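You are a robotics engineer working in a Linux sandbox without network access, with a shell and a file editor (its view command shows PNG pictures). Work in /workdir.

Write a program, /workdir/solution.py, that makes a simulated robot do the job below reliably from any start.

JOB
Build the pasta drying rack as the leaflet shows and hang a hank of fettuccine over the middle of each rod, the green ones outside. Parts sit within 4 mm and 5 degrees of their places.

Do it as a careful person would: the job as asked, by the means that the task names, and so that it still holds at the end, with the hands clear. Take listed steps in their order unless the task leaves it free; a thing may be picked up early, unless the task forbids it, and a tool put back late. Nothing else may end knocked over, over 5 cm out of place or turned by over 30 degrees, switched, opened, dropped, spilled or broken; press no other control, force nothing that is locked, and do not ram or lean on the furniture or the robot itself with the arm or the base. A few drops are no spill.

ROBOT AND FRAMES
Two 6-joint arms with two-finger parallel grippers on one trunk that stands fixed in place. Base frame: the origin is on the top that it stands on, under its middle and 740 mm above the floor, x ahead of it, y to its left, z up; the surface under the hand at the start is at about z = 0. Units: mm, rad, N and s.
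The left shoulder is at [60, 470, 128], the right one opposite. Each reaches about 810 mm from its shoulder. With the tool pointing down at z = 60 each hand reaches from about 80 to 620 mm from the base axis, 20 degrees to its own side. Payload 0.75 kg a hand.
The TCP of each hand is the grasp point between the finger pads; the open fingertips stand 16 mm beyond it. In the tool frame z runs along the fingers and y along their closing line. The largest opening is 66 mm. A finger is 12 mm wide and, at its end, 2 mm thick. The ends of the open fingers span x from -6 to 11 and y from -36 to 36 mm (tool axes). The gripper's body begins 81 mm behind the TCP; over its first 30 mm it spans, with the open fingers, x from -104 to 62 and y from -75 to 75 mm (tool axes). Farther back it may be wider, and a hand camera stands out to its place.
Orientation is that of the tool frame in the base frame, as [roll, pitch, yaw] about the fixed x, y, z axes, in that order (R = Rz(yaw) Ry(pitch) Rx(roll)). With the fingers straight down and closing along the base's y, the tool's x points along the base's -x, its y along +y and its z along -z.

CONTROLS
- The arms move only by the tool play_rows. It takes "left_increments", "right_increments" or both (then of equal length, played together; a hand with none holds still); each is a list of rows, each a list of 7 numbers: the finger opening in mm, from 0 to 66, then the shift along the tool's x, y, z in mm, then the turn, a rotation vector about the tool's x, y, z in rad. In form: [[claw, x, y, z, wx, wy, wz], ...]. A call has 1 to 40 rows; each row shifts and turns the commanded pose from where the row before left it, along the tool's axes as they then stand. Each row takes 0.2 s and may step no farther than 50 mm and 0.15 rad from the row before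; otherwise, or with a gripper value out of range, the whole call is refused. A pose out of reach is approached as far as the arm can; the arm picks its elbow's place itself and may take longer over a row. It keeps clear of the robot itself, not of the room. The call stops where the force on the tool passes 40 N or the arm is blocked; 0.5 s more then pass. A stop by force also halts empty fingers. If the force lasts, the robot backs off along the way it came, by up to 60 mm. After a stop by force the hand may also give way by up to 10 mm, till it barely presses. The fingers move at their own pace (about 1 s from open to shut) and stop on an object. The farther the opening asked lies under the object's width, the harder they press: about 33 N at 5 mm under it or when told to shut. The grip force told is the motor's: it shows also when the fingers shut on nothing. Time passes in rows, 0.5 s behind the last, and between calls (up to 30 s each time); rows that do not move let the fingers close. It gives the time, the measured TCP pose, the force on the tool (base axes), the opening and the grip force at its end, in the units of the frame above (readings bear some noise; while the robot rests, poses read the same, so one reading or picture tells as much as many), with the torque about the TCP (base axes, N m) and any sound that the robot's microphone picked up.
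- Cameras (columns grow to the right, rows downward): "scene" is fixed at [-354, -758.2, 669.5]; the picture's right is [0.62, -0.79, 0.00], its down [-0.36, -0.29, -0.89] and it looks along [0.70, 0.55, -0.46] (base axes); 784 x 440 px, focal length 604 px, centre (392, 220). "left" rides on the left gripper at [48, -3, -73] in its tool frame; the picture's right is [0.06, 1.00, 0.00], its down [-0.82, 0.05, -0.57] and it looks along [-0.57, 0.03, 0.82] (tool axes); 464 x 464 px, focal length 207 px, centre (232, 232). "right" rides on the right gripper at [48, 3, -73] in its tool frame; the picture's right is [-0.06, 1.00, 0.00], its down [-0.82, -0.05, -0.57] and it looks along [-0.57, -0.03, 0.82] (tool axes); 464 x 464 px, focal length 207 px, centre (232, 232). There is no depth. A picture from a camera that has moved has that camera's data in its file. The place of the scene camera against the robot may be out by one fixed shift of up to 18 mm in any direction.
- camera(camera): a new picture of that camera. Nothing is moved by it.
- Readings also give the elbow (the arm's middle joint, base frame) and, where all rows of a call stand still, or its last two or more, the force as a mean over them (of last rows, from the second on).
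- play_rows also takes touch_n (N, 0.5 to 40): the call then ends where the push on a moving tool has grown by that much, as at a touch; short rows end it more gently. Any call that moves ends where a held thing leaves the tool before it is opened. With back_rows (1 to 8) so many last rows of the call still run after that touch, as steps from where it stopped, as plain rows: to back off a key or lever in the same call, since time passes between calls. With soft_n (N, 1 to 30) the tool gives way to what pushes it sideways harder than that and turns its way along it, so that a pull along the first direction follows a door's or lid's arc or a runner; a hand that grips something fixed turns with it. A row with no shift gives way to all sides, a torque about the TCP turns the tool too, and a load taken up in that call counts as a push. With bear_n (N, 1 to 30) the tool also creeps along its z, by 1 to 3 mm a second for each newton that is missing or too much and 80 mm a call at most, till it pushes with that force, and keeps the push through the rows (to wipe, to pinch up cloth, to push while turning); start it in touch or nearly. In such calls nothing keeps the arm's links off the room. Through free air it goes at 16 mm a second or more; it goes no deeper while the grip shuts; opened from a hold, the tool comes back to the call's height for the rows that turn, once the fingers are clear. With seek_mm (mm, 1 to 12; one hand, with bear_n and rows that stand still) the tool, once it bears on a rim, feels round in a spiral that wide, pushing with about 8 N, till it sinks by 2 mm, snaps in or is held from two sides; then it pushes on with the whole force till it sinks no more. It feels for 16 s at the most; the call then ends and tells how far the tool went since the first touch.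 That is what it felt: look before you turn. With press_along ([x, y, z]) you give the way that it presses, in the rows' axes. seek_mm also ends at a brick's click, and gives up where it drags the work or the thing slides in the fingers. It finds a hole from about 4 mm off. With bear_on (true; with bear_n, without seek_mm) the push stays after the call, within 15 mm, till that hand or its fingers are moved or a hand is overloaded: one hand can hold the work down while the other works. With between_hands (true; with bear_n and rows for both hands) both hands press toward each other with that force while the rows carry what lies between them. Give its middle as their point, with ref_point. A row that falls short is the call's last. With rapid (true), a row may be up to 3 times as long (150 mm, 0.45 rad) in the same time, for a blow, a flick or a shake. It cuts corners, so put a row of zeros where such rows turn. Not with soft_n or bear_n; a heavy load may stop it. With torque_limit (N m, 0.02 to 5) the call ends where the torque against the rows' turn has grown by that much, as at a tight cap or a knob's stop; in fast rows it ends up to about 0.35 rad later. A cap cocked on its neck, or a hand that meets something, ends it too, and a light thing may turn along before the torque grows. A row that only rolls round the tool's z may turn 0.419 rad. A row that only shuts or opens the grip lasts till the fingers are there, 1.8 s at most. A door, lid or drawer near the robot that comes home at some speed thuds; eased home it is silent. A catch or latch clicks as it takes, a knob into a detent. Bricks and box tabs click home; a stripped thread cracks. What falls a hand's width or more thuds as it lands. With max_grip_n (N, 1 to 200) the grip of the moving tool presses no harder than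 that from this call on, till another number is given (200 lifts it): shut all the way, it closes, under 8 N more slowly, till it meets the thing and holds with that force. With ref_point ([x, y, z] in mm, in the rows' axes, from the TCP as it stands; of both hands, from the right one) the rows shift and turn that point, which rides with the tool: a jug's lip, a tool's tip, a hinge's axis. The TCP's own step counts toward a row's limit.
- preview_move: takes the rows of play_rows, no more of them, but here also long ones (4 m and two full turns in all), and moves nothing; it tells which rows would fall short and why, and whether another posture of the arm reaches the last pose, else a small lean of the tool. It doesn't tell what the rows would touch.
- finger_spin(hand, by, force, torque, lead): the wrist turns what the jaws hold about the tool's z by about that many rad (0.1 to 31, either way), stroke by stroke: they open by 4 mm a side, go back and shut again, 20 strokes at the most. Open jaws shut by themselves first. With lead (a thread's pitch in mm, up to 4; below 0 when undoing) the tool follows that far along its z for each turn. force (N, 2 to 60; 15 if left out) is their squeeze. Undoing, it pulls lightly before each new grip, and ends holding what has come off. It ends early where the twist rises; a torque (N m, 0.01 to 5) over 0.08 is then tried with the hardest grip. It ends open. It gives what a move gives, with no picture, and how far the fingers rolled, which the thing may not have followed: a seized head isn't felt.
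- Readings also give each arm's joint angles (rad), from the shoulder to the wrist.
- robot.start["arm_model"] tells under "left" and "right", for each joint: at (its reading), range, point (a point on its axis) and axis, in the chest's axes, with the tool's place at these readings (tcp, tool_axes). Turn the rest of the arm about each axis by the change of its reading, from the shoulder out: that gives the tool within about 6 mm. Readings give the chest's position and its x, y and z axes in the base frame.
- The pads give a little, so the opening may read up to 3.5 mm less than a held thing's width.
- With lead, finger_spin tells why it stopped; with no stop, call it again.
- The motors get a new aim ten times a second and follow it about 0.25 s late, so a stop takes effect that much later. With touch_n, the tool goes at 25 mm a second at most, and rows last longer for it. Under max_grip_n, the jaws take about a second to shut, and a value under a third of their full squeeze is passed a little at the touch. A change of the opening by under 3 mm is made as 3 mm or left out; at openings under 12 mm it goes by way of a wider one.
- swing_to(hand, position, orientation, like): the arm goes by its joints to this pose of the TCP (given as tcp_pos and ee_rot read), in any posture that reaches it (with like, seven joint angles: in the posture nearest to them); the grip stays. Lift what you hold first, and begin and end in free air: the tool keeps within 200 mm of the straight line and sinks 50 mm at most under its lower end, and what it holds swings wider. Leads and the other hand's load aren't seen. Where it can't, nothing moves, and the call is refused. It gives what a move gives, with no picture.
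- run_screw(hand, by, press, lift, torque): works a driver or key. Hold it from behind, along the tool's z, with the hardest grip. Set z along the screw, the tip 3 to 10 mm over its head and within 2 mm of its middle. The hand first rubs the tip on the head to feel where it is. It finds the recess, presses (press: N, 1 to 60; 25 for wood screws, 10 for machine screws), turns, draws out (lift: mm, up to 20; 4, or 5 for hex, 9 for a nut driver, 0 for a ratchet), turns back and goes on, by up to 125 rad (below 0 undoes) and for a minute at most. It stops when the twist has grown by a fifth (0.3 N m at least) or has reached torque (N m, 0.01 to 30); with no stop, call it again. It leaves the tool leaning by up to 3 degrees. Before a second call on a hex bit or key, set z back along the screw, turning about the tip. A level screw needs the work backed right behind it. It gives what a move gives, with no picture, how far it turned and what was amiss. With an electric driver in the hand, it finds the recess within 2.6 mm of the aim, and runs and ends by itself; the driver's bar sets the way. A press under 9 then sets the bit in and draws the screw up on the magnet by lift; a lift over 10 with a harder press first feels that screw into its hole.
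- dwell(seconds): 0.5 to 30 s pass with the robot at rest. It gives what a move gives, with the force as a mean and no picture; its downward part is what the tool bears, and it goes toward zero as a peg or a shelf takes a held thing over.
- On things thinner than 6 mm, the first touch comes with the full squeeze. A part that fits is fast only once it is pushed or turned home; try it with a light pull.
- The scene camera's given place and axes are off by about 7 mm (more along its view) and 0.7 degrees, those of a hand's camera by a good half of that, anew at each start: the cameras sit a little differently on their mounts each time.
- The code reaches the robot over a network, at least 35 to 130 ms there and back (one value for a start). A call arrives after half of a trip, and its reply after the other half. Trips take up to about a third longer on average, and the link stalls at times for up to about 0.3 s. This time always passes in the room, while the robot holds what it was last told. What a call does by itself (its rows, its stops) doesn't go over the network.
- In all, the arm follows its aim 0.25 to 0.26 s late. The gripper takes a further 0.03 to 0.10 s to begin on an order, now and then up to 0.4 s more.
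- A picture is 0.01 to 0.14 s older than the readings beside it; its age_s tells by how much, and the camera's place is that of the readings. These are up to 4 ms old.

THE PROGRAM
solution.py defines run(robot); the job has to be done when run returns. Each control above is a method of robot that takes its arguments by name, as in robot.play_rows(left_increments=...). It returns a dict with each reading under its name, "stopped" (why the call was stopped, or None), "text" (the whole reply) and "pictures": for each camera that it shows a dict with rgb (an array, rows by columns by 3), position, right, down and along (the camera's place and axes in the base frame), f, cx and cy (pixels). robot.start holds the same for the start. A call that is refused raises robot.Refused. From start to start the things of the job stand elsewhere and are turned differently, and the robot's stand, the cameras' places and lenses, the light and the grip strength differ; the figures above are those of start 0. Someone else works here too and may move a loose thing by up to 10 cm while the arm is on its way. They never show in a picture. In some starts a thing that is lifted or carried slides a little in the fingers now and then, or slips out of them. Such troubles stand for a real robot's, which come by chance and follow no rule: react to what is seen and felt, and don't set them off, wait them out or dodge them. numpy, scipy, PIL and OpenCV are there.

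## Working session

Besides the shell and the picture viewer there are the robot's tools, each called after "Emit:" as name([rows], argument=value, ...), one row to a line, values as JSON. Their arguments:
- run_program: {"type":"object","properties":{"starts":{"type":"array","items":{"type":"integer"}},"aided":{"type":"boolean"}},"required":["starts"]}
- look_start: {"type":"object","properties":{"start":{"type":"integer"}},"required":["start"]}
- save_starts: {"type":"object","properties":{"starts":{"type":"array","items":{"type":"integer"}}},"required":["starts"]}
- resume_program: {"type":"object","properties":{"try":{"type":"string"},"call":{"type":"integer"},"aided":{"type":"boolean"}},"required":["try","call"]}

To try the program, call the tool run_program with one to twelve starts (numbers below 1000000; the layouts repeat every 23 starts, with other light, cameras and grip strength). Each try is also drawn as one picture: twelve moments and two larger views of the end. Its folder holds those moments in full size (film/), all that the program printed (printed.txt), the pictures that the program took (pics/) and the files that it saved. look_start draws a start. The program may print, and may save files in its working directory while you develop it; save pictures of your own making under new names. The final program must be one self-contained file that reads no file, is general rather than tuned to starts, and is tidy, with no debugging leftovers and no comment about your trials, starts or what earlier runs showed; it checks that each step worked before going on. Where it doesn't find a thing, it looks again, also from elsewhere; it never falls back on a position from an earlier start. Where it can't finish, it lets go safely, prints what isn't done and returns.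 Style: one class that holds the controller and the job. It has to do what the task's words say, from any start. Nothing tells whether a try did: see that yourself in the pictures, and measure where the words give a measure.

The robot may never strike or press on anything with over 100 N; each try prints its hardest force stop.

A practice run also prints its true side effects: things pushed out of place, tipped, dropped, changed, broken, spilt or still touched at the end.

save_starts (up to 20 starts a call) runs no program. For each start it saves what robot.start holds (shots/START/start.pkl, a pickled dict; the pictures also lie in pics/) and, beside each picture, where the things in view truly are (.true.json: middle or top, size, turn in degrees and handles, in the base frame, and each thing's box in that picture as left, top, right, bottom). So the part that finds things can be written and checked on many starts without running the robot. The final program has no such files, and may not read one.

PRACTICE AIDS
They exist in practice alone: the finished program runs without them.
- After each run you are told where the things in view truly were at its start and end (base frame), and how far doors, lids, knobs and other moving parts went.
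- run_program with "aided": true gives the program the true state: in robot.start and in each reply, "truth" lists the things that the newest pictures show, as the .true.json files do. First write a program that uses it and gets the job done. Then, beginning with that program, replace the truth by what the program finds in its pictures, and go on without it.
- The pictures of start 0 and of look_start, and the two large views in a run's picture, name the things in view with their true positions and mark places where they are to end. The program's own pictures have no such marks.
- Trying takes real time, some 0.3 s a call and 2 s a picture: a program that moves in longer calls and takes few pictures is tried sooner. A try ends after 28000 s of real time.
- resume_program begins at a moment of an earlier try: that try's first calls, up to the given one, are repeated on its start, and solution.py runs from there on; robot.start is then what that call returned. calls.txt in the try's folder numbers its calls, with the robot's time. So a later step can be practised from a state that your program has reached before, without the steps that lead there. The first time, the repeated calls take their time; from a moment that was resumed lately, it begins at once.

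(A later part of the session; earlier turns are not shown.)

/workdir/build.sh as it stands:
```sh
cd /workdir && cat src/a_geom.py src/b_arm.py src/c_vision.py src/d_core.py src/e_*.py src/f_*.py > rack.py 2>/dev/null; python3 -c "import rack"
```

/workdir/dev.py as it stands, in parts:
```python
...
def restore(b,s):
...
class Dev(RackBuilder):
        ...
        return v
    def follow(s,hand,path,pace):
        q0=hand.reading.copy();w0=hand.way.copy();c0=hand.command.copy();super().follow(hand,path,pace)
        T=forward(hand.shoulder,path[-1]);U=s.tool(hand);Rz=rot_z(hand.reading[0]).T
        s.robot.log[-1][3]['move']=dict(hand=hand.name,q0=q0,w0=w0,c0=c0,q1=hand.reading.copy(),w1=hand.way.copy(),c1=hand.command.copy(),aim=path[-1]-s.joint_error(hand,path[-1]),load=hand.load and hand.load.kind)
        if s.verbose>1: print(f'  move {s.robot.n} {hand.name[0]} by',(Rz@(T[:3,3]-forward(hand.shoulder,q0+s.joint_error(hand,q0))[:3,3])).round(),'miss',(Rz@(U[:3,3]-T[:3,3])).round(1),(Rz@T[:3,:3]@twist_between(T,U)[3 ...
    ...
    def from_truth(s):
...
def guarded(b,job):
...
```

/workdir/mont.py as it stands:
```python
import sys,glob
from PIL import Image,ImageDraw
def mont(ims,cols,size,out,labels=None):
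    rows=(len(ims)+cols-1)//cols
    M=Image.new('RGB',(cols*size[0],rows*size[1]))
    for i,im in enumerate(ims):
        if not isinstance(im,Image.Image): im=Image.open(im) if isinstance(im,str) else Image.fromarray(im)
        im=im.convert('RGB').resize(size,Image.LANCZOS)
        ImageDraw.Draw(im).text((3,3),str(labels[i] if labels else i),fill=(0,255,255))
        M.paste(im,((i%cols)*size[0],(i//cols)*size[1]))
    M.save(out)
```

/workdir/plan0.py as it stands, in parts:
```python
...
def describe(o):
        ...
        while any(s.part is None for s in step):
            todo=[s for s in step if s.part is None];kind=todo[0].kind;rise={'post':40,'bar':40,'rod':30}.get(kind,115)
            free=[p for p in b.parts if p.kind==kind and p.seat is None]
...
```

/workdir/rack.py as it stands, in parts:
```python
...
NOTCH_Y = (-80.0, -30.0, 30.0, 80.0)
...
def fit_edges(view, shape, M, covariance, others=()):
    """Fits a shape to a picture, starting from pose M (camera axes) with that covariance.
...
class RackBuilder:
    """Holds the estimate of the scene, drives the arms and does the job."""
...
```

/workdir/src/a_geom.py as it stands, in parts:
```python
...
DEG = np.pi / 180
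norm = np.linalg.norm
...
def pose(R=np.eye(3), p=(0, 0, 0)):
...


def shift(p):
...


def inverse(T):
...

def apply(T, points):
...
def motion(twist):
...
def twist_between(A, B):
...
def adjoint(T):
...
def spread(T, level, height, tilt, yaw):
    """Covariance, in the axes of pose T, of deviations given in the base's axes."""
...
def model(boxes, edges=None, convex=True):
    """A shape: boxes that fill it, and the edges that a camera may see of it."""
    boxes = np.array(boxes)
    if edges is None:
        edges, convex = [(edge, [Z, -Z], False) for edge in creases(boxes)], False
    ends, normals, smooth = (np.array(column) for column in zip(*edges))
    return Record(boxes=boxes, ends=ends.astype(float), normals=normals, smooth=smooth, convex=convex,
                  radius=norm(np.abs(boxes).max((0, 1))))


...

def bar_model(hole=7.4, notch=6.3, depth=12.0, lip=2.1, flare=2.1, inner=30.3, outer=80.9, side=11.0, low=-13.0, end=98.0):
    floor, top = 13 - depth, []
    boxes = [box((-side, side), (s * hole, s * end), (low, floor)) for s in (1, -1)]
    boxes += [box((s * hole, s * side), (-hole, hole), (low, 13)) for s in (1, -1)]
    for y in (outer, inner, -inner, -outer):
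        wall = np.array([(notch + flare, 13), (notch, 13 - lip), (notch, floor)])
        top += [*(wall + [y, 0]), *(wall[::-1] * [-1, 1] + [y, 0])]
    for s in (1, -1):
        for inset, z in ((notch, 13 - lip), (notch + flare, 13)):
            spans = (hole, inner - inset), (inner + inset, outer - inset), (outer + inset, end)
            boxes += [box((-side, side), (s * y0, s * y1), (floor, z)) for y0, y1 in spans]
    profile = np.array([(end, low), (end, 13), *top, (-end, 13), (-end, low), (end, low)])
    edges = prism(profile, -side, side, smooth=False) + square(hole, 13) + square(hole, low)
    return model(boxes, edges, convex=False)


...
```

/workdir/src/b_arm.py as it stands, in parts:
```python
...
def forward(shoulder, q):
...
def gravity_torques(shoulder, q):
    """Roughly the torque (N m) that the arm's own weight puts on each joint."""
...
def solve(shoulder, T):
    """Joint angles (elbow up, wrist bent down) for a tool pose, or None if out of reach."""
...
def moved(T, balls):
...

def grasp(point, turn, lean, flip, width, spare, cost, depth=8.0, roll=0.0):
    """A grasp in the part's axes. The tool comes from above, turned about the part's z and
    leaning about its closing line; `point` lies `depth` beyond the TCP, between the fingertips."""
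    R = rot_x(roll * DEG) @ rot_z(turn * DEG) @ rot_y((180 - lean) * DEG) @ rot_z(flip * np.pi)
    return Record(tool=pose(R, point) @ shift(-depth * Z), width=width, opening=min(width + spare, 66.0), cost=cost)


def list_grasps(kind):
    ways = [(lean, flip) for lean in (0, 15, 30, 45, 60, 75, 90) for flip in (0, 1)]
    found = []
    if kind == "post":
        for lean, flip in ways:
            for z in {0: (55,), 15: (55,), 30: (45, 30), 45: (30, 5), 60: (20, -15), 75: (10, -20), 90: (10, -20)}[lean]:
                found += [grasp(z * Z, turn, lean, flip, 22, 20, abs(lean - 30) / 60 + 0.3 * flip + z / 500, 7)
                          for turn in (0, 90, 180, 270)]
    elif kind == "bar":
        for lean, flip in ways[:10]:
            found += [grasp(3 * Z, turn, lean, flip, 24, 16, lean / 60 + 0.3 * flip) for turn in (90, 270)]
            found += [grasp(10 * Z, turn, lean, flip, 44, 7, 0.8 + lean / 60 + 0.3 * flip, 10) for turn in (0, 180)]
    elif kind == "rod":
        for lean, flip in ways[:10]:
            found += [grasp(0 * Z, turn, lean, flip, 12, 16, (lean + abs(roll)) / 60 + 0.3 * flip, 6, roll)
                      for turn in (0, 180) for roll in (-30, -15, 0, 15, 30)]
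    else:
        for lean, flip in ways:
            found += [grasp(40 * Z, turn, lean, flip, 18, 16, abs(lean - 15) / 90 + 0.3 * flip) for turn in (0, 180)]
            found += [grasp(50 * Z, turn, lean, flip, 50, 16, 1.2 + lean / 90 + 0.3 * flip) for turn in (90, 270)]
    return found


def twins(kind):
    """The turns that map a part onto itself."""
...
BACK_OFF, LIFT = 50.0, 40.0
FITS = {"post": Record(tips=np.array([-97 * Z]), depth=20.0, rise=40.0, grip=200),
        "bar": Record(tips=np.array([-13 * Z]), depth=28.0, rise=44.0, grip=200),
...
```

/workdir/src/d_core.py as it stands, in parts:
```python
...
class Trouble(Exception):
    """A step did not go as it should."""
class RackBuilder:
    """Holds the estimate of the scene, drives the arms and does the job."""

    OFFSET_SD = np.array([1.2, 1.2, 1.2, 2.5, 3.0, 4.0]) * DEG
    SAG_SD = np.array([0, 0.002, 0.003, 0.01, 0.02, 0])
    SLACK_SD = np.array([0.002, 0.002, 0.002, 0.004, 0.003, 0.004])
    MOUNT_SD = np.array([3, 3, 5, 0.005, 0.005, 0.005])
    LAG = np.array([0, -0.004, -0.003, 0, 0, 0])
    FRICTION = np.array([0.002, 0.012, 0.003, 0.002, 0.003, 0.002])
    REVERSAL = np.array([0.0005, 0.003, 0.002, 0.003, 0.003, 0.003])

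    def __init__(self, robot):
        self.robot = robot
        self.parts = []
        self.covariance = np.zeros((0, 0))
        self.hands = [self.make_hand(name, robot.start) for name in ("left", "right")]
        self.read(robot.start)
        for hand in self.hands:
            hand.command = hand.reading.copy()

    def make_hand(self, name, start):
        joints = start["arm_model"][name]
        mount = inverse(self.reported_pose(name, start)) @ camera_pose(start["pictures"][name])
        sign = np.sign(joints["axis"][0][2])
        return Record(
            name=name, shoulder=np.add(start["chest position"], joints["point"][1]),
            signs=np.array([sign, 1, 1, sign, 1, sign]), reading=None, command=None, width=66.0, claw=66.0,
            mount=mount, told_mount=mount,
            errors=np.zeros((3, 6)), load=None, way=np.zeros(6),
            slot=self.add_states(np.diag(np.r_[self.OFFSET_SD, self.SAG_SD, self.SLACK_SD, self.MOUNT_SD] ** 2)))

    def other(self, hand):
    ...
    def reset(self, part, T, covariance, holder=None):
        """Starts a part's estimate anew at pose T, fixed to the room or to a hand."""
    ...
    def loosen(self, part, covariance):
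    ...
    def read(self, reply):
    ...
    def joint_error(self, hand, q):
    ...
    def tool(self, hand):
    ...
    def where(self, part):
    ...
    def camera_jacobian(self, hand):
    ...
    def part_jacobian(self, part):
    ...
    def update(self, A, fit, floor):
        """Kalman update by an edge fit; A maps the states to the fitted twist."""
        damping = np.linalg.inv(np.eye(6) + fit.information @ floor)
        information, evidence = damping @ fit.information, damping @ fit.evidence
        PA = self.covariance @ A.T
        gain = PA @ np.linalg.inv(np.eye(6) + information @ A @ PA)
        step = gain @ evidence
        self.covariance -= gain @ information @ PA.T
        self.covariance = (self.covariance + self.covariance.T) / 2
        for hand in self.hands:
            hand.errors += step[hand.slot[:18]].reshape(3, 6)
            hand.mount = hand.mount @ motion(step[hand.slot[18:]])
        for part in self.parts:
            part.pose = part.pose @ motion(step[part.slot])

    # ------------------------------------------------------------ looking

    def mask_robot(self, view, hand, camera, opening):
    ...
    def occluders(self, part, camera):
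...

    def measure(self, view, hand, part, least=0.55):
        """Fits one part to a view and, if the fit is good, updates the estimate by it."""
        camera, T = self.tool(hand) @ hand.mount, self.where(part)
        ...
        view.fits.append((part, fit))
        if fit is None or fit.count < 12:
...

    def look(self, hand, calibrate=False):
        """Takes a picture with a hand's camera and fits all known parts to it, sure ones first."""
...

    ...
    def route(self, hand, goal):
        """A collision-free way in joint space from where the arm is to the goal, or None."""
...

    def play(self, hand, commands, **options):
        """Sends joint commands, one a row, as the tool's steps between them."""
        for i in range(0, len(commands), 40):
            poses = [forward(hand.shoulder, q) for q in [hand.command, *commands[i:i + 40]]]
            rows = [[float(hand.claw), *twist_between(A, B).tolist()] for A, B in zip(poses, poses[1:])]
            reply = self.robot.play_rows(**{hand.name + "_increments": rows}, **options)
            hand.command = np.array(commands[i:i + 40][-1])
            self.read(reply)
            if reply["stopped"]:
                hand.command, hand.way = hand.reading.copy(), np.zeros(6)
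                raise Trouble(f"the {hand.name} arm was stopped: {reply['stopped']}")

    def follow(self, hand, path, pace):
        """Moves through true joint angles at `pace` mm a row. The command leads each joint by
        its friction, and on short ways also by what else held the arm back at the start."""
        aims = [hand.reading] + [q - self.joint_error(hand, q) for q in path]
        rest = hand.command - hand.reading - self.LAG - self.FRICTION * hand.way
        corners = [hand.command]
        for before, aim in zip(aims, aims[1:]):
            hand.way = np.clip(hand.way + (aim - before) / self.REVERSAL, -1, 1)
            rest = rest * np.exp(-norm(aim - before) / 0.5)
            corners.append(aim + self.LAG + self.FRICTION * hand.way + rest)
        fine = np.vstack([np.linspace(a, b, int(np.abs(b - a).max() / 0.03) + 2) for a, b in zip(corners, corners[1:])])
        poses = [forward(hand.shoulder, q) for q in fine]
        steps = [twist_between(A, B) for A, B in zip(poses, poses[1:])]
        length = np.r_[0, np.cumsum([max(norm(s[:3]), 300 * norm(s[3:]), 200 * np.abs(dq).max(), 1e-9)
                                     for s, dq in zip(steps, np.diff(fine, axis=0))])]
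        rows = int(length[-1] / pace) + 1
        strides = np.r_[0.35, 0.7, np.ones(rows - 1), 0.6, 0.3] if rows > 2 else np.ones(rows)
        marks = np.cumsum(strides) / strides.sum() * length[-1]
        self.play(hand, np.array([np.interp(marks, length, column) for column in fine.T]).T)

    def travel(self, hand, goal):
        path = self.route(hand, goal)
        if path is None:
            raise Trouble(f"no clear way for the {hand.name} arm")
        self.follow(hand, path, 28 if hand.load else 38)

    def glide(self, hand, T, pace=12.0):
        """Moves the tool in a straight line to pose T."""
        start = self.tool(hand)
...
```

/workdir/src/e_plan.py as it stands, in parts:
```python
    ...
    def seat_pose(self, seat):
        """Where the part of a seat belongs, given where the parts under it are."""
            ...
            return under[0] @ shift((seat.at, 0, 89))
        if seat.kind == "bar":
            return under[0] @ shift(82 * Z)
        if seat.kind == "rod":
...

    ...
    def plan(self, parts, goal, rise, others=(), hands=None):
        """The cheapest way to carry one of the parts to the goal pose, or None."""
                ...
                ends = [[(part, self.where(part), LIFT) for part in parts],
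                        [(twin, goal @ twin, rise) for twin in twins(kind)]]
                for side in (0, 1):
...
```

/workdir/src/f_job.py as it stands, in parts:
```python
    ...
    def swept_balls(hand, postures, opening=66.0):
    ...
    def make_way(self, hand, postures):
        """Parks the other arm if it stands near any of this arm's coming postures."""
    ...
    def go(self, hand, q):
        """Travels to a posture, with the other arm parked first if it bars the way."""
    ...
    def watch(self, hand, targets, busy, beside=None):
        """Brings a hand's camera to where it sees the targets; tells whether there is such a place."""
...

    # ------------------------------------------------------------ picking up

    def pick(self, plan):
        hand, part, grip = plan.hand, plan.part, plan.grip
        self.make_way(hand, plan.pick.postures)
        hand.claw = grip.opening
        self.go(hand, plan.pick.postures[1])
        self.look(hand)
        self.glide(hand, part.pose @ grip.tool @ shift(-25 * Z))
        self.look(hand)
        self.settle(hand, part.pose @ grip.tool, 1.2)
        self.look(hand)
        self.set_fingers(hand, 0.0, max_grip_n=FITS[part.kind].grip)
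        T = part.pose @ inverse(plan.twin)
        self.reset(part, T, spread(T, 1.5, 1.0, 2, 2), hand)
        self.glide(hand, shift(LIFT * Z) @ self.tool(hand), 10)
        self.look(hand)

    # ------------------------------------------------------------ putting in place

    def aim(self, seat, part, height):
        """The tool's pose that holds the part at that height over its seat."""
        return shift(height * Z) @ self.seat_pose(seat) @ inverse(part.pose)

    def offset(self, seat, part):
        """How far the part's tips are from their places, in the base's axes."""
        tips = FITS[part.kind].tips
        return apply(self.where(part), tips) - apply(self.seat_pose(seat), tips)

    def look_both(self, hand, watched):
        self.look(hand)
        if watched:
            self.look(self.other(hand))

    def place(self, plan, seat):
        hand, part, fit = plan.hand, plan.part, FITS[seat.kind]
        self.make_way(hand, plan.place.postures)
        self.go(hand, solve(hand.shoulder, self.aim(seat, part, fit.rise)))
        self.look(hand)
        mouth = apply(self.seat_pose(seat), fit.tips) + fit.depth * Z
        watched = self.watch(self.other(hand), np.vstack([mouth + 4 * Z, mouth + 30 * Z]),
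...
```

```bash
cd /workdir && python3 - <<'E'
import re
def sub(f,a,b,n=1):
    s=open(f).read();assert a in s,(f,a);open(f,'w').write(s.replace(a,b) if n==0 else s.replace(a,b,n))
sub('src/a_geom.py',"def bar_model(hole=7.4, notch=6.3, depth=12.0, lip=2.1, flare=2.1, inner=30.3, outer=80.9, side=11.0, low=-13.0, end=98.0):","def bar_model(hole=7.35, notch=6.35, depth=11.9, lip=2.1, flare=2.0, inner=30.1, outer=80.3, side=11.9, low=-12.6, end=98.0):")
sub('src/b_arm.py',"def grasp(point, turn, lean, flip, width, spare, cost, depth=8.0, roll=0.0):","def grasp(point, turn, lean, flip, width, spare, cost, depth=8.0, roll=0.0, drop=0.0):")
sub('src/b_arm.py',"opening=min(width + spare, 66.0), cost=cost)","opening=min(width + spare, 66.0),\n                  cost=cost, drop=drop)")
sub('src/b_arm.py',"flip, 44, 7, 0.8","flip, 47, 7, 0.8")
sub('src/b_arm.py',"abs(lean - 30) / 60 + 0.3 * flip + z / 500, 7)","abs(lean - 45) / 60 + 0.3 * flip + z / 100, 7)")
sub('src/b_arm.py',"grasp(50 * Z, turn, lean, flip, 50, 16, 1.2 + lean / 90 + 0.3 * flip) for","grasp(51 * Z, turn, lean, flip, 50, 16, 1.5 + lean / 90 + 0.3 * flip, 10, drop=12)\n                      for")
s=open('src/b_arm.py').read()
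s=s[:s.index('FITS = {')]+'''HANK_FIT = Record(tips=np.array([-55 * Z]), depth=108.0, rise=120.0, play=3.0, grip=5)
FITS = {"post": Record(tips=np.array([-97 * Z]), depth=20.0, rise=48.0, play=0.5, grip=200),
        "bar": Record(tips=np.array([-13 * Z]), depth=28.0, rise=52.0, play=0.8, grip=200),
        "rod": Record(tips=np.array([95 * X, -95 * X]), depth=12.0, rise=36.0, play=1.6, grip=200),
        "yellow hank": HANK_FIT, "green hank": HANK_FIT}
'''
open('src/b_arm.py','w').write(s)
sub('src/e_plan.py',"[(twin, goal @ twin, rise) for twin in twins(kind)]]","[(twin, shift(grip.drop * Z) @ goal @ twin, rise - grip.drop) for twin in twins(kind)]]")
sub('src/e_plan.py',"""        if seat.kind == "bar":
            return under[0] @ shift(82 * Z)""","""        if seat.kind == "bar":
            return pose(self.where(seat.supports[0].supports[0].part)[:3, :3], apply(under[0], 82 * Z))""")
f='src/d_core.py'
sub(f,"""    LAG = np.array([0, -0.004, -0.003, 0, 0, 0])
    FRICTION = np.array([0.002, 0.012, 0.003, 0.002, 0.003, 0.002])
    REVERSAL = np.array([0.0005, 0.003, 0.002, 0.003, 0.003, 0.003])
""","""    SAG = np.array([0, 2.2, 2.6, 9.7, 1.7, 0]) / 1000
    FRICTION = np.array([2.2, 3.8, 2.8, 2.2, 3.6, 2.6]) / 1000
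    LOAD_FRICTION = np.array([0, 1.2, 1.2, 0, 0, 0]) / 1000
    REVERSAL = np.array([0.7, 2, 2.5, 3, 3, 3]) / 1000
""")
sub(f,"            hand.command = hand.reading.copy()\n\n    def make_hand","            hand.command = hand.reading - 0.75 * self.SAG * gravity_torques(hand.shoulder, hand.reading)\n\n    def make_hand")
sub(f,"load=None, way=np.zeros(6),","load=None, way=np.zeros(6), rest=np.zeros(6),")
s=open(f).read()
a=s.index('    def play(self');
s=s[:a]+'''    def play(self, hand, commands, **options):
        """Sends joint commands, one a row, as the tool's steps between them."""
        for i in range(0, len(commands), 40):
            poses = [forward(hand.shoulder, q) for q in [hand.command, *commands[i:i + 40]]]
            rows = [[float(hand.claw), *twist_between(A, B).tolist()] for A, B in zip(poses, poses[1:])]
            reply = self.robot.play_rows(**{hand.name + "_increments": rows}, **options)
            hand.command = np.array(commands[i:i + 40][-1])
            self.read(reply)
            if reply["stopped"] or "out of reach" in reply["text"]:
                hand.command = hand.reading.copy()
                raise Trouble(f"the {hand.name} arm was stopped: {reply['stopped'] or 'out of reach'}")

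    def lead(self, hand, q):
        """How far the command must be ahead of the joints, against their sag and friction."""
        torque = gravity_torques(hand.shoulder, q)
        return (self.FRICTION + self.LOAD_FRICTION * np.abs(torque)) * hand.way - self.SAG * torque

    def follow(self, hand, path, pace, free=True):
        """Moves through true joint angles at `pace` mm a row. What the arm falls short by in
        free air is added to the next commands."""
        aims = [hand.reading] + [q - self.joint_error(hand, q) for q in path]
        corners = [hand.command]
        for before, aim in zip(aims, aims[1:]):
            hand.way = np.clip(hand.way + (aim - before) / self.REVERSAL, -1, 1)
            hand.rest = hand.rest * np.exp(-norm(aim - before) / 0.7)
            corners.append(aim + self.lead(hand, aim) + hand.rest)
        fine = np.vstack([np.linspace(a, b, int(np.abs(b - a).max() / 0.03) + 2) for a, b in zip(corners, corners[1:])])
        poses = [forward(hand.shoulder, q) for q in fine]
        steps = [twist_between(A, B) for A, B in zip(poses, poses[1:])]
        length = np.r_[0, np.cumsum([max(norm(s[:3]), 300 * norm(s[3:]), 200 * np.abs(dq).max(), 1e-9)
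                                     for s, dq in zip(steps, np.diff(fine, axis=0))])]
        rows = int(length[-1] / pace) + 1
        strides = np.r_[0.35, 0.7, np.ones(rows - 1), 0.6, 0.3] if rows > 2 else np.ones(rows)
        marks = np.cumsum(strides) / strides.sum() * length[-1]
        self.play(hand, np.array([np.interp(marks, length, column) for column in fine.T]).T)
        if free:
            hand.rest = np.clip(hand.rest + 0.7 * (aims[-1] - hand.reading), -0.03, 0.03)

    def travel(self, hand, goal):
        path = self.route(hand, goal)
        if path is None:
            raise Trouble(f"no clear way for the {hand.name} arm")
        self.follow(hand, path, 30 if hand.load else 40)

    def glide(self, hand, T, pace=14.0, free=True):
        """Moves the tool in a straight line to pose T."""
        start = self.tool(hand)
        twist = twist_between(start, T)
        count = int(norm(twist[:3]) / 15) + 1
        path = [solve(hand.shoulder, start @ motion(twist * (i + 1) / count)) for i in range(count)]
        if path[-1] is None:
            raise Trouble(f"the {hand.name} arm cannot reach its aim")
        self.follow(hand, [q for q in path if q is not None], pace, free)

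    def settle(self, hand, T, tolerance, tries=4):
        """Glides to T and corrects until the tool is within the tolerance."""
        for _ in range(tries):
            self.glide(hand, T)
            miss = twist_between(T, self.tool(hand))
            if norm(miss[:3]) < tolerance and norm(miss[3:]) < DEG:
                break

    def set_fingers(self, hand, opening, **options):
        hand.claw = opening
        self.play(hand, [hand.command], **options)

    def press(self, hand, force, **options):
        """Lets the robot bear down with that force."""
        down = -self.tool(hand)[2, :3]
        self.read(self.robot.play_rows(**{hand.name + "_increments": [[hand.claw, 0, 0, 0, 0, 0, 0]] * 5},
                                       bear_n=force, press_along=down.tolist(), **options))
        hand.command = hand.reading.copy()
'''
a=s.index('    def measure(self');e=s.index('    def look(self')
s=s[:a]+'''    def leeway(self, part):
        """How a part may have moved unseen: slid in the fingers, or been nudged where it lies."""
        if part.holder:
            return np.diag(np.repeat([4, 4 * DEG], 3) ** 2)
        if part.kind == "base" or "tray" in part.kind:
            return spread(part.pose, 5, 0, 0, 2)
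        return spread(part.pose, 4, 2, 2.5, 3)

    def measure(self, view, hand, part, least=0.55):
        """Fits one part to a view and, if the fit is good, updates the estimate by it. A poor
        fit is tried again as if the part had moved."""
        camera, T = self.tool(hand) @ hand.mount, self.where(part)
        A = adjoint(inverse(T)) @ (self.part_jacobian(part) - self.camera_jacobian(hand))
        M, doubt, others = inverse(camera) @ T, A @ self.covariance @ A.T, self.occluders(part, camera)
        fit = fit_edges(view, part.shape, M, doubt, others)
        if fit is None or fit.count < 12:
            return
        if fit.count >= 25 and (part.holder or fit.quality < 0.7):
            again = fit_edges(view, part.shape, M, doubt + self.leeway(part), others)
            if again and again.quality > max(fit.quality + (0.07 if part.holder else 0.15), 0.62):
                self.loosen(part, self.leeway(part))
                fit = again
        view.fits.append((part, fit))
        part.quality = fit.quality
        if fit.quality >= least:
            sight = apply(M, fit.points).mean(0) @ M[:3, :3]
            level, turn = (1.5, 0.012) if "tray" in part.kind else (0.5, 0.006) if "hank" in part.kind else (0.1, 0.001)
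            floor = np.diag(np.repeat([level, turn], 3) ** 2)
            floor[:3, :3] += np.outer(sight, sight) * (0.05 if part.holder is hand else 0.25 / part.shape.girth) ** 2
            self.update(A, fit, floor)

'''+s[e:]
s=s.replace('''        for part in self.parts:
            part.quality = None
''','''        for part in self.parts:
            part.quality = None
            if part.holder:
                self.loosen(part, np.diag(np.repeat([0.1, 0.001], 3) ** 2))
''')
open(f,'w').write(s)
sub('src/a_geom.py',"radius=norm(np.abs(boxes).max((0, 1))))","radius=norm(np.abs(boxes).max((0, 1))), girth=np.median(np.ptp(boxes, axis=(0, 1))))")
s=open('src/f_job.py').read()
s=s[:s.index('    # ------------------------------------------------------------ picking up')]+'''    # ------------------------------------------------------------ picking up

    def pick(self, plan):
        hand, part, grip = plan.hand, plan.part, plan.grip
        self.make_way(hand, plan.pick.postures)
        hand.claw = grip.opening
        self.go(hand, plan.pick.postures[1])
        self.look(hand)
        self.glide(hand, part.pose @ grip.tool @ shift(-22 * Z))
        self.look(hand)
        self.settle(hand, part.pose @ grip.tool, 1.5)
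        self.set_fingers(hand, 0.0, max_grip_n=FITS[part.kind].grip)
        T = part.pose @ inverse(plan.twin)
        self.reset(part, T, spread(T, 1.2, 0.8, 2, 2), hand)
        self.glide(hand, shift(LIFT * Z) @ self.tool(hand), 12)
        self.look(hand)

    # ------------------------------------------------------------ putting in place

    def aim(self, seat, part, height):
        """The tool's pose that holds the part at that height over its seat."""
        return shift(height * Z) @ self.seat_pose(seat) @ inverse(part.pose)

    def offset(self, seat, part):
        """How far the part's tips are from their places, in the base's axes."""
        tips = FITS[part.kind].tips
        return apply(self.where(part), tips) - apply(self.seat_pose(seat), tips)

    def look_both(self, hand, watched):
        self.look(hand)
        if watched:
            self.look(self.other(hand))

    def bring(self, plan, seat):
        """Carries the part over its seat; tells whether the other hand's camera watches there."""
        hand, part, fit = plan.hand, plan.part, FITS[seat.kind]
        self.make_way(hand, plan.place.postures)
        q = solve(hand.shoulder, self.aim(seat, part, fit.rise))
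        self.go(hand, plan.place.postures[2] if q is None else q)
        self.look(hand)
        mouth = apply(self.seat_pose(seat), fit.tips) + fit.depth * Z
        watched = fit.play < 1 and self.watch(self.other(hand), np.vstack([mouth + 4 * Z, mouth + 30 * Z]),
                                              self.swept_balls(hand, plan.place.postures, plan.grip.opening),
                                              (self.tool(hand) @ hand.mount)[:3, 3] - mouth[0])
        if watched:
            self.look(self.other(hand))
        return watched

    def let_go(self, plan, seat, watched):
        hand, part = plan.hand, plan.part
        self.set_fingers(hand, plan.grip.opening)
        T = self.seat_pose(seat)
        self.reset(part, T, spread(T, 2, 2, 1.5, 2))
        self.glide(hand, self.tool(hand) @ shift(-BACK_OFF * Z))
        self.look_both(hand, watched)
        part.seat, seat.part = seat, part
'''
open('src/f_job.py','w').write(s)
sub('dev.py',"def follow(s,hand,path,pace):","def follow(s,hand,path,pace,free=True):")
sub('dev.py',"super().follow(hand,path,pace)","super().follow(hand,path,pace,free)")
E
sh build.sh; sed -i "s/rise={'post':40,'bar':40,'rod':30}.get(kind,115)/rise=FITS[kind].rise/" plan0.py; (python3 plan0.py 0 1 2 3 4 5 6 7 8 9 10 > v/p1.txt &  python3 plan0.py 11 12 13 14 15 16 17 18 19 20 21 22 > v/p2.txt; wait); cat v/p1.txt v/p2.txt
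```

```text
0 [363. -72.] 164 r 0.3 w22 l60/60 | l 0.1 w22 l45/45 | r 1.6 w47 l30/30 | r 1.7 w24 l0/0 | l 1.4 w12 l0/60 | l 0.7 w12 l0/60 | l 0.6 w12 l0/45 | l 0.6 w12 l0/45 | r 5.0 w50 l30/30 | r 0.9 w18 l30/30 | r 6.3 w50 l45/45f | r 1.3 w18 l15/15 10s
1 [291.  -3.] 173 l 0.1 w22 l45/45 | l 0.6 w22 l30/30 | r 2.2 w24 l30/30f | NONE | l 0.6 w12 l0/45 | l 0.5 w12 l0/30 | l 0.5 w12 l0/15 | l 2.5 w12 l2/15 | r 5.1 w50 l30/30 | r 5.0 w50 l30/30 | r 6.5 w50 l45/45 | r 1.6 w18 l15/15 9s
2 [395. -64.] -86 l 0.6 w22 l60/60 | l 0.2 w22 l45/45 | r 3.0 w47 l30/30 | r 1.2 w47 l15/15 | l 1.3 w12 l15/61 | l 1.5 w12 l15/47 | l 1.6 w12 l30/33f | l 1.7 w12 l30/33 | r 0.3 w18 l30/30 | r 2.1 w18 l30/30 | r 1.1 w18 l15/15 | r 3.8 w18 l45/45f 8s
3 [290. -84.] 155 r 1.1 w22 l45/45 | l 0.1 w22 l45/45 | r 1.5 w47 l30/30 | r 1.8 w47 l15/15 | l 0.7 w12 l0/60 | l 0.7 w12 l0/60 | l 0.6 w12 l0/45 | l 0.5 w12 l0/30 | r 4.6 w50 l15/15 | r 1.5 w18 l15/15 | r 5.0 w50 l30/30 | r 1.5 w18 l15/15 8s
4 [253. -48.] 75 l 0.1 w22 l45/45 | l 0.1 w22 l45/45 | r 1.1 w47 l15/15 | r 1.8 w47 l30/30 | l 1.1 w12 l15/33 | l 1.4 w12 l30/33f | l 1.0 w12 l15/21 | l 1.2 w12 l15/15 | r 0.3 w18 l30/30 | NONE | NONE | r 1.0 w18 l15/15 8s
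5 [306.  -7.] 10 r 0.9 w22 l75/75 | l 0.4 w22 l75/75 | r 1.8 w24 l15/15 | r 2.9 w47 l30/30 | l 0.7 w12 l0/45 | l 0.5 w12 l0/30 | l 0.5 w12 l0/15 | l 0.5 w12 l0/15 | r 1.8 w18 l30/30 | r 6.3 w50 l30/30 | r 1.2 w18 l15/15 | r 6.2 w50 l45/45f 8s
6 [247. -60.] -169 l 0.6 w22 l30/30 | r 3.4 w22 l60/60 | r 1.4 w47 l15/15 | r 2.1 w24 l30/30f | l 0.8 w12 l0/45 | l 0.6 w12 l0/30 | l 0.5 w12 l0/30 | l 0.5 w12 l0/15 | r 4.8 w50 l30/30f | r 5.1 w50 l8/60 | r 4.7 w50 l30/30f | r 0.8 w18 l15/15 8s
7 [ 325. -141.] 13 r 0.1 w22 l45/45 | l 0.2 w22 l45/45 | r 1.1 w47 l0/0 | r 1.2 w47 l15/15 | l 0.7 w12 l0/45 | r 2.5 w12 l30/30 | r 4.4 w12 l33/33 | l 0.5 w12 l0/30 | r 0.3 w18 l15/15 | r 0.3 w18 l30/30 | r 0.6 w18 l15/15 | r 1.4 w18 l15/15 7s
8 [ 301. -181.] 169 r 0.1 w22 l45/45 | l 0.5 w22 l45/45 | r 1.1 w47 l15/15 | r 1.0 w24 l0/0 | l 0.7 w12 l0/60 | r 2.9 w12 l30/33 | l 0.6 w12 l0/45 | NONE | r 0.7 w18 l30/30 | r 0.4 w18 l30/30 | r 1.6 w18 l15/15 | r 0.9 w18 l15/15 6s
9 [371. -29.] 156 l 0.1 w22 l45/45 | l 0.1 w22 l45/45 | r 2.5 w24 l30/30f | NONE | l 0.7 w12 l0/60 | l 0.7 w12 l0/60 | l 0.6 w12 l0/45 | l 0.6 w12 l0/45 | r 5.9 w50 l30/30 | r 5.0 w50 l30/30 | r 6.7 w50 l45/45 | r 2.4 w18 l30/30 8s
10 [298. -57.] -1 l 1.1 w22 l30/30 | l 0.1 w22 l45/45 | r 1.7 w24 l15/15 | r 1.4 w47 l30/30 | l 0.6 w12 l0/45 | l 0.6 w12 l0/45 | l 0.5 w12 l0/30 | l 0.5 w12 l0/15 | r 1.0 w18 l15/15 | r 5.0 w50 l30/30 | r 1.0 w18 l15/15 | r 5.7 w50 l30/30f 8s
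11 [276. -26.] -26 l 0.1 w22 l45/45 | l 0.1 w22 l45/45 | r 2.2 w47 l30/30 | r 1.5 w24 l15/15 | l 0.6 w12 l0/45 | l 0.5 w12 l0/30 | l 0.5 w12 l0/30 | l 0.5 w12 l0/30 | r 4.4 w50 l15/15 | r 5.1 w50 l30/30 | r 1.9 w18 l0/0 | r 6.2 w50 l30/30 9s
12 [249. -47.] 20 l 0.4 w22 l60/60 | l 0.6 w22 l30/30 | r 2.0 w24 l15/15 | r 1.5 w47 l30/30 | l 1.0 w12 l0/45 | l 0.7 w12 l0/30 | l 0.6 w12 l0/15 | l 0.6 w12 l0/15 | r 0.5 w18 l15/15 | r 4.8 w50 l30/30f | r 0.7 w18 l15/15 | r 5.1 w50 l30/30f 9s
13 [367. -35.] -16 l 0.1 w22 l60/60 | l 0.1 w22 l45/45 | r 1.7 w24 l15/15 | r 2.9 w24 l45/45f | l 0.7 w12 l0/60 | l 0.6 w12 l0/45 | l 0.6 w12 l0/45 | l 0.5 w12 l0/30 | r 2.6 w18 l30/30 | r 7.6 w50 l18/45 | r 1.7 w18 l30/30 | r 6.7 w50 l45/45f 8s
14 [281. -49.] 95 l 0.5 w22 l45/45 | l 0.6 w22 l30/30 | r 1.1 w47 l15/15 | r 1.8 w47 l30/30 | l 1.1 w12 l15/33 | l 1.3 w12 l15/21 | l 1.3 w12 l15/21 | l 1.7 w12 l15/15 | r 0.3 w18 l30/30 | r 0.3 w18 l30/30 | r 1.2 w18 l30/30 | r 0.7 w18 l15/15 7s
15 [253. -43.] -96 l 0.2 w22 l60/60 | l 0.3 w22 l45/45 | r 1.3 w47 l30/30 | r 1.1 w47 l15/15 | l 1.3 w12 l15/21 | l 1.3 w12 l15/33 | l 1.2 w12 l15/15 | l 1.3 w12 l15/21 | r 0.3 w18 l15/15 | r 0.3 w18 l30/30 | r 2.5 w18 l30/30 | r 1.3 w18 l30/30 7s
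16 [394. -52.] -75 l 0.6 w22 l30/30 | l 1.3 w22 l45/45 | r 4.2 w24 l30/30f | r 1.4 w47 l30/30 | l 1.3 w12 l15/61 | l 1.5 w12 l30/41 | l 1.7 w12 l30/33 | l 2.3 w12 l30/30 | r 0.6 w18 l30/30 | r 2.9 w18 l45/45f | r 1.2 w18 l30/30 | r 6.4 w50 l45/45f 6s
17 [350. -48.] 125 l 0.5 w22 l45/45 | l 0.2 w22 l45/45 | r 1.6 w24 l15/15 | NONE | l 1.2 w12 l15/61 | l 1.3 w12 l15/61 | l 1.7 w12 l30/30 | l 2.3 w12 l30/30 | r 5.0 w50 l30/30 | r 1.2 w18 l30/30 | r 6.4 w50 l45/45f | r 1.4 w18 l15/15 7s
18 [ 333. -105.] 138 r 0.5 w22 l60/60 | l 0.1 w22 l45/45 | r 1.5 w24 l0/0 | r 1.6 w47 l15/15 | l 1.7 w12 l30/52 | l 1.3 w12 l15/61 | l 1.4 w12 l15/61 | l 1.5 w12 l15/61 | r 4.7 w50 l15/15 | r 1.6 w18 l30/30 | r 5.0 w50 l30/30 | r 1.6 w18 l15/15 7s
19 [370. -98.] -98 l 0.1 w22 l45/45 | NONE | r 1.4 w47 l30/30 | r 1.1 w47 l15/15 | l 1.5 w12 l15/61 | l 1.9 w12 l15/47 | l 1.6 w12 l30/41f | l 1.5 w12 l30/33f | r 0.3 w18 l30/30 | r 0.3 w18 l30/30 | r 0.7 w18 l15/15 | r 1.4 w18 l30/30 8s
20 [ 293. -132.] 17 r 0.1 w22 l45/45 | r 0.6 w22 l75/75 | r 1.1 w47 l0/0 | r 1.1 w47 l15/15 | l 0.7 w12 l0/30 | r 1.3 w12 l30/30 | r 3.1 w12 l33/30 | l 0.5 w12 l0/30 | r 0.3 w18 l15/15 | r 0.4 w18 l15/15 | r 0.6 w18 l15/15 | r 1.2 w18 l15/15 6s
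21 [309. -86.] -1 l 1.0 w22 l75/75 | l 0.1 w22 l45/45 | r 1.2 w24 l0/0 | r 1.4 w47 l30/30 | l 1.1 w12 l0/60 | l 0.6 w12 l0/45 | l 0.5 w12 l0/30 | l 0.5 w12 l0/30 | r 0.7 w18 l15/15 | r 2.3 w18 l30/30 | r 0.9 w18 l15/15 | r 5.1 w50 l30/30f 8s
22 [249. -69.] -13 l 0.6 w22 l75/75 | l 0.1 w22 l45/45 | r 1.9 w47 l15/15 | r 1.4 w47 l15/15 | l 0.6 w12 l0/45 | l 0.6 w12 l0/45 | l 0.5 w12 l0/30 | l 0.5 w12 l0/15 | r 1.8 w18 l15/15 | r 4.5 w50 l15/15 | r 1.5 w18 l0/0 | r 5.3 w50 l30/30 8s
```

```bash
cd /workdir && cat > solution.py <<'E'
import sys;sys.path.insert(0,'/workdir')
from dev import *
from plan0 import describe
def run(robot): guarded(Dev(robot),job)
def job(b):
    np.set_printoptions(precision=1);b.verbose=2
    b.from_truth();L,R=b.hands
    b.look(R,True);b.look(L,True)
    for h,T in ((L,down(-20,0,[290,150,250])),(R,down(20,0,[300,-250,250])),(R,down(70,10,[290,-180,200])),(L,down(-70,10,[290,200,230]))):
        b.travel(h,solve(h.shoulder,T));b.look(h,True)
    base=next(p for p in b.parts if p.kind=='base')
    ground=Record(part=base)
    S=lambda kind,at,*sup:Record(kind=kind,at=at,supports=sup,part=None)
    posts=[S('post',x,ground) for x in (-95,95)];bars=[S('bar',0,p) for p in posts];rods=[S('rod',y,*bars) for y in NOTCH_Y]
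    b.seats=posts+bars+rods+[S('yellow hank',0,r) for r in rods[1:3]]+[S('green hank',0,r) for r in rods[::3]]
    seat=b.seats[0]
    plan=b.plan([p for p in b.parts if p.kind==seat.kind and not p.seat],b.seat_pose(seat),FITS[seat.kind].rise);print('PLAN',describe(plan));b.current=plan,seat
    H=plan.hand;part=plan.part
    b.pick(plan);print('width',H.width,'inhand',twist_between(inverse(plan.twin@plan.grip.tool),part.pose)*[1,1,1,57,57,57])
    w=b.bring(plan,seat)
    b.glide(H,b.aim(seat,part,32));b.look_both(H,w)
    off=lambda:b.offset(seat,part)[0]@b.seat_pose(seat)[:3,:3]
    b.verbose=0
    for i,d in enumerate([(0,0),(0,0),(1,0),(-1,0),(0,1),(0,-1),(2,0),(-2,0),(0,2),(0,-2),(1,1),(-1,-1),(1,-1),(-1,1),(0,0)]):
        A=lambda h:shift(b.seat_pose(seat)[:3,:3]@np.r_[d,0])@b.aim(seat,part,h)
        tr=[]
        for h in (26,23): b.glide(H,A(h));tr.append(off())
        b.glide(H,A(14),6,False);tr.append(off());f=b.robot.last[H.name+'_ft_force']
        print(b.robot.n,d,*tr,twist_between(b.seat_pose(seat),b.where(part))[3:]*57,f)
        b.glide(H,b.aim(seat,part,36))
        if i%4==3: p0=off();b.look_both(H,w);print('look',off()-p0)
E
```

```text
(no output)
```

Emit:
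run_program(starts=[0], aided=true)

```text
start 0: the program ran to its end; ended at 108 s after 94 calls; force stops 0; side effects: dr post1 is still touched; picture: runs/020_start0/film.png
truly, at the start (base frame, mm): drying rack base middle [363.0, -72.0, 12.0], turned 164.0 degrees; rack post middle [425.0, 217.0, 101.0], turned -91.0 degrees; notched arm middle [333.0, -289.0, 17.0], turned -95.0 degrees; rack post middle [424.0, 122.0, 101.0], turned -91.0 degrees; notched arm middle [327.0, -349.0, 17.0], turned -95.0 degrees; drying rod middle [238.0, 199.0, 22.0], turned -91.0 degrees; spinach fettuccine hank middle [229.0, -428.0, 59.0], turned -95.0 degrees; drying rod middle [281.0, 198.0, 22.0], turned -91.0 degrees; egg fettuccine hank middle [289.0, -434.0, 59.0], turned -95.0 degrees; drying rod middle [324.0, 198.0, 22.0], turned -91.0 degrees; egg fettuccine hank middle [408.0, -445.0, 59.0], turned -95.0 degrees; drying rod middle [367.0, 197.0, 22.0], turned -91.0 degrees; spinach fettuccine hank middle [349.0, -439.0, 59.0], turned -95.0 degrees; pasta tray middle [324.0, -377.0, 12.0], turned -95.0 degrees; rod tray middle [333.0, 198.0, 11.0], turned -91.0 degrees; leaflet middle [616.0, -462.0, 133.0], turned -89.0 degrees
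truly, at the end (base frame, mm): drying rack base middle [363.0, -73.0, 12.0], turned 163.0 degrees; rack post middle [425.0, 216.0, 101.0], turned -91.0 degrees; notched arm middle [333.0, -289.0, 17.0], turned -95.0 degrees; rack post middle [455.0, -100.0, 135.0], turned 163.0 degrees; notched arm middle [327.0, -349.0, 17.0], turned -95.0 degrees; drying rod middle [238.0, 199.0, 22.0], turned -91.0 degrees; spinach fettuccine hank middle [229.0, -428.0, 59.0], turned -95.0 degrees; drying rod middle [281.0, 198.0, 22.0], turned -91.0 degrees; egg fettuccine hank middle [289.0, -434.0, 59.0], turned -95.0 degrees; drying rod middle [324.0, 198.0, 22.0], turned -91.0 degrees; egg fettuccine hank middle [408.0, -445.0, 59.0], turned -95.0 degrees; drying rod middle [367.0, 197.0, 22.0], turned -91.0 degrees; spinach fettuccine hank middle [349.0, -439.0, 59.0], turned -95.0 degrees; rod tray middle [333.0, 197.0, 11.0], turned -91.0 degrees; pasta tray middle [324.0, -377.0, 12.0], turned -95.0 degrees; leaflet middle [616.0, -462.0, 133.0], turned -89.0 degrees
move 11 r by [273.  79. -85.] miss [-0.6  2.5  1.6] [-6.  2.  7.]
  look 12 r ro76/33 ro74/57 ro78/70 ro68/92 ro64/89 po95/98
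  move 13 r by [ 20.  15. -13.] miss [ 1.8 -1.9  0.1] [ 1. -0. -9.]
  look 14 r ro69/32 ro76/41 ro79/61 ro75/82 ro70/87 po90/116
  move 15 r by [ 14.  13. -12.] miss [-0.9  2.4 -0.7] [ 4.  4. -0.]
  move 16 r by [ 1. -2.  1.] miss [ 1.3 -1.2 -0.4] [-6. -6.  1.]
  move 17 r by [-1.  1.  0.] miss [ 0.4 -1.1 -1.6] [ 4.  4. -4.]
  move 18 r by [-0.  1.  2.] miss [-1.1 -0.4 -1. ] [-1.  2.  1.]
  move 20 r by [ 0. -0. 40.] miss [-1.6  0.9 -2.1] [-0.  8.  5.]
  look 21 r ro83/25 ro69/36 ro67/51 ro72/65 ro73/68 po*88/133
width 21.0 inhand [-1.4 -0.4  1.4  1.2  0.7 -0.9]
  move 22 r by [-173. -121.   10.] miss [-1.6  0.5 -1.1] [-5. -1. -7.]
  look 23 r ba100/41 po*99/133
  move 24 l by [253. -21. -94.] miss [ 0.2 -0.3  1.8] [-6.  1.  2.]
  look 25 l ba88/72 ba88/76 po*94/103
  move 26 r by [  0.  -6. -15.] miss [-0.1 -0.3 -1. ] [4. 3. 5.]
  look 27 r ba93/38 po*99/133
  look 28 l ba91/68 ba90/75 po*94/105
31 (0, 0) [-0.5 -1.9 27.7] [-0.5 -1.6 23. ] [-0.4  0.5 14.1] [0.2 0.  0.2] [0.1, 2.2, 3.3]
35 (0, 0) [-1.  -0.8 27.1] [ 0.1  0.8 23.3] [-1.   0.4 17.9] [0.5 0.3 0.2] [-1.9, -1.0, 6.2]
39 (1, 0) [ 0.4 -0.5 27.3] [ 1.2 -0.2 23.7] [ 0.4 -0.8 19.3] [0.4 0.8 0.7] [-1.6, 1.6, 6.9]
43 (-1, 0) [ 0.8 -0.1 25.6] [-0.7  0.1 23.2] [-1.8  0.1 18.9] [0.4 0.6 0.6] [-2.1, 1.4, 6.8]
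look [ 2.7 -2.2 -0.2]
49 (0, 1) [ 1.1  0.4 26.7] [ 0.5  0.6 24.3] [-0.7  0.4 14.6] [-0.1  0.1 -0. ] [0.3, 2.8, 3.6]
53 (0, -1) [-0.6 -2.8 27.6] [-0.2 -0.9 23.8] [-0.3 -0.7 18.8] [0.4 0.4 0.6] [-1.8, -2.4, 7.3]
57 (2, 0) [ 2.8 -0.8 27.2] [ 2.9  0.2 21.7] [ 0.8 -0.6 19.9] [0.3 0.6 0.3] [-0.9, 1.5, 7.2]
61 (-2, 0) [-1.7 -0.9 27.6] [-1.8 -1.  23.5] [-2.7 -0.3 18.6] [0.2 0.4 0.4] [-2.8, -2.9, 7.7]
look [ 5.3 -1.9  0.4]
67 (0, 2) [ 0.3  2.3 28.1] [-0.1  1.8 23.3] [-0.2 -0.1 14.7] [-0.5  0.1  0.2] [1.1, 2.9, 4.1]
71 (0, -2) [-1.3 -3.2 28.8] [-0.1 -2.2 23.3] [ 0.3 -2.2 19.8] [0.4 0.3 0.6] [-1.7, 0.9, 7.4]
75 (1, 1) [ 0.1  0.6 26.9] [ 1.1  0.8 22.8] [-0.2  0.5 15.5] [-0.   0.1  0. ] [1.2, 1.5, 2.9]
79 (-1, -1) [-1.3 -3.4 29. ] [-2.  -0.5 22.5] [-2.8 -0.3 18.6] [0.4 0.3 0.2] [-1.6, -1.1, 7.7]
look [ 2.  -1.9 -0.3]
85 (1, -1) [ 1.6 -3.2 29.9] [ 1.8 -1.5 21.6] [-0.2 -0.6 17.2] [0.2 0.2 0.2] [-2.6, -2.2, 6.2]
89 (-1, 1) [-1.3  0.4 28.3] [-2.3  0.8 24.4] [-1.5  0.9 17.9] [0.3 0.1 0.3] [0.1, 0.6, 5.9]
93 (0, 0) [ 0.4 -1.5 27.1] [ 0.1 -0.2 22.9] [-1.2 -0.7 18.9] [0.3 0.6 0.3] [-1.4, -0.1, 6.4]
```

```bash
cd /workdir && head -c 1500 runs/020_start0/printed.txt; python3 - <<'E'
from dev import *
from mont import mont
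np.set_printoptions(precision=1)
log,sn=pickle.load(open('runs/020_start0/dev.pkl','rb'))
B=RackBuilder.__new__(RackBuilder)
for n in sorted(sn):
    if n<23: continue
    o=[]
    for s in sn[n][1:]:
        restore(B,s);plan,seat=B.current;base=seat.supports[0].part
        o.append((B.offset(seat,plan.part)[0]@base.pose[:3,:3],base.pose[:3,3].copy(),twist_between(inverse(plan.twin@plan.grip.tool),plan.part.pose)*[1,1,1,57,57,57],forward(plan.hand.shoulder,plan.hand.reading)[:3,3]))
    print(n,sn[n][0][0],o[0][0],o[1][0],'base',o[1][1],'inhand',o[1][2],'tcp',o[1][3]-o[0][3])
mont([f'runs/020_start0/ov/{n:03d}.jpg' for n in (27,28,63,64)],2,(700,700),'v/m.png')
E
```

```text
  look 1 r ba96/118 pa89/81 ba90/109 ba91/126 gr70/69 ye78/55 gr74/47
  look 2 l ba87/114 ro95/75 pa100/13 ro83/93 ro84/86 ro83/80 ro83/69 po90/46
  move 3 l by [-91.  62.  19.] miss [1.1 0.6 0.6] [-0. -1. -3.]
  look 4 l ba92/100 ro93/99 ro82/96 ro84/85 ro84/79 ro89/69 po87/57
  move 5 r by [ 3. 28. -3.] miss [1.2 0.4 0.5] [-1.  2.  1.]
  look 6 r ba97/119 pa99/64 ba86/117 ba91/131 gr64/24 ye81/64 ye77/56 gr69/61
  move 7 r by [ 46.  52. -51.] miss [0.9 0.7 0.4] [-1.  1. -4.]
  look 8 r ba96/115 ro96/28 pa100/35 ro80/26 ro98/19 ro97/18 ba92/115 po74/48 po82/57
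  move 9 l by [-38.  31. -18.] miss [ 0.4 -1.2  0.9] [-0.  1.  2.]
  look 10 l ba93/80 ro100/72 ro78/69 ro79/72 ro78/78 ro82/91 po93/77 po90/16
PLAN r 0.3 w22 l60/60
  move 11 r by [273.  79. -85.] miss [-0.6  2.5  1.6] [-6.  2.  7.]
  look 12 r ro76/33 ro74/57 ro78/70 ro68/92 ro64/89 po95/98
  move 13 r by [ 20.  15. -13.] miss [ 1.8 -1.9  0.1] [ 1. -0. -9.]
  look 14 r ro69/32 ro76/41 ro79/61 ro75/82 ro70/87 po90/116
  move 15 r by [ 14.  13. -12.] miss [-0.9  2.4 -0.7] [ 4.  4. -0.]
  move 16 r by [ 1. -2.  1.] miss [ 1.3 -1.2 -0.4] [-6. -6.  1.]
  move 17 r by [-1.  1.  0.] miss [ 0.4 -1.1 -1.6] [ 4.  4. -4.]
  move 18 r by [-0.  1.  2.] miss [-1.1 -0.4 -1. ] [-1.  2.  1.]
  move 20 r by [ 0. -0. 40.] miss [-1.6  0.9 -2.1] [-0.  8.  5.]
  look 21 r ro83/25 ro69/36 ro67/51 ro72/65 ro73/68 po*88/133
width 21.0 inhand [-1.4 -0.4  1.4  1.2  0.7 -0.9]
  move 22 r by [-173. -121.   10.] miss [-1.6  0.5 -1.1] [-5. -1. -7.23 r [ 0.4  1.4 47. ] [ 3.2 -2.3 47.8] base [362.8 -71.3  12.4] inhand [-1.4 -0.4  1.   1.1  0.7 -0.3] tcp [-1.2 -0.1  0. ]
25 l [ 2.3 -2.  46.4] [ 4.9 -2.1 46.7] base [363.  -71.1  12. ] inhand [ 1.  -0.4  0.6  1.1  1.  -0.2] tcp [0. 0. 0.]
27 r [ 0.   0.3 31. ] [ 0.3 -0.6 30.2] base [363.  -71.1  12.1] inhand [-0.3 -0.4  0.4  0.9  0.9 -0.1] tcp [-1.2  0.6 -0.1]
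28 l [ 0.3 -0.6 30.2] [ 0.2 -0.5 30.3] base [362.9 -71.1  12.1] inhand [-0.4 -0.4  0.4  0.9  1.  -0.2] tcp [0. 0. 0.]
45 r [-1.4 -0.  34.6] [ 1.1 -2.2 34.3] base [362.9 -71.1  12.1] inhand [-0.4 -0.3  0.4  0.6  0.9 -0.2] tcp [-1.2  0.3 -0.2]
46 l [ 1.1 -2.2 34.3] [ 1.3 -2.2 34.4] base [362.9 -71.1  12.1] inhand [-0.3 -0.3  0.4  0.6  1.  -0.1] tcp [0. 0. 0.]
63 r [-0.5  1.5 34.7] [ 4.4 -0.4 35.2] base [362.9 -71.1  12.1] inhand [-1.2 -0.4  0.7  0.5 -1.1  0.5] tcp [-1.2  0.1  0.3]
64 l [ 4.4 -0.4 35.2] [ 4.9 -0.4 35.2] base [362.9 -71.1  12.1] inhand [-0.7 -0.3  0.6  0.5 -1.   0.3] tcp [0. 0. 0.]
81 r [-0.7  2.  33.3] [ 1.   0.1 33.1] base [362.9 -71.1  12.1] inhand [-0.7 -0.3  0.6  0.3 -1.1  0.3] tcp [-1.3  0.1  0.1]
82 l [ 1.   0.1 33.1] [ 1.3  0.2 33. ] base [362.9 -71.1  12.1] inhand [-0.6 -0.2  0.6  0.4 -1.1  0.1] tcp [0. 0. 0.]
```

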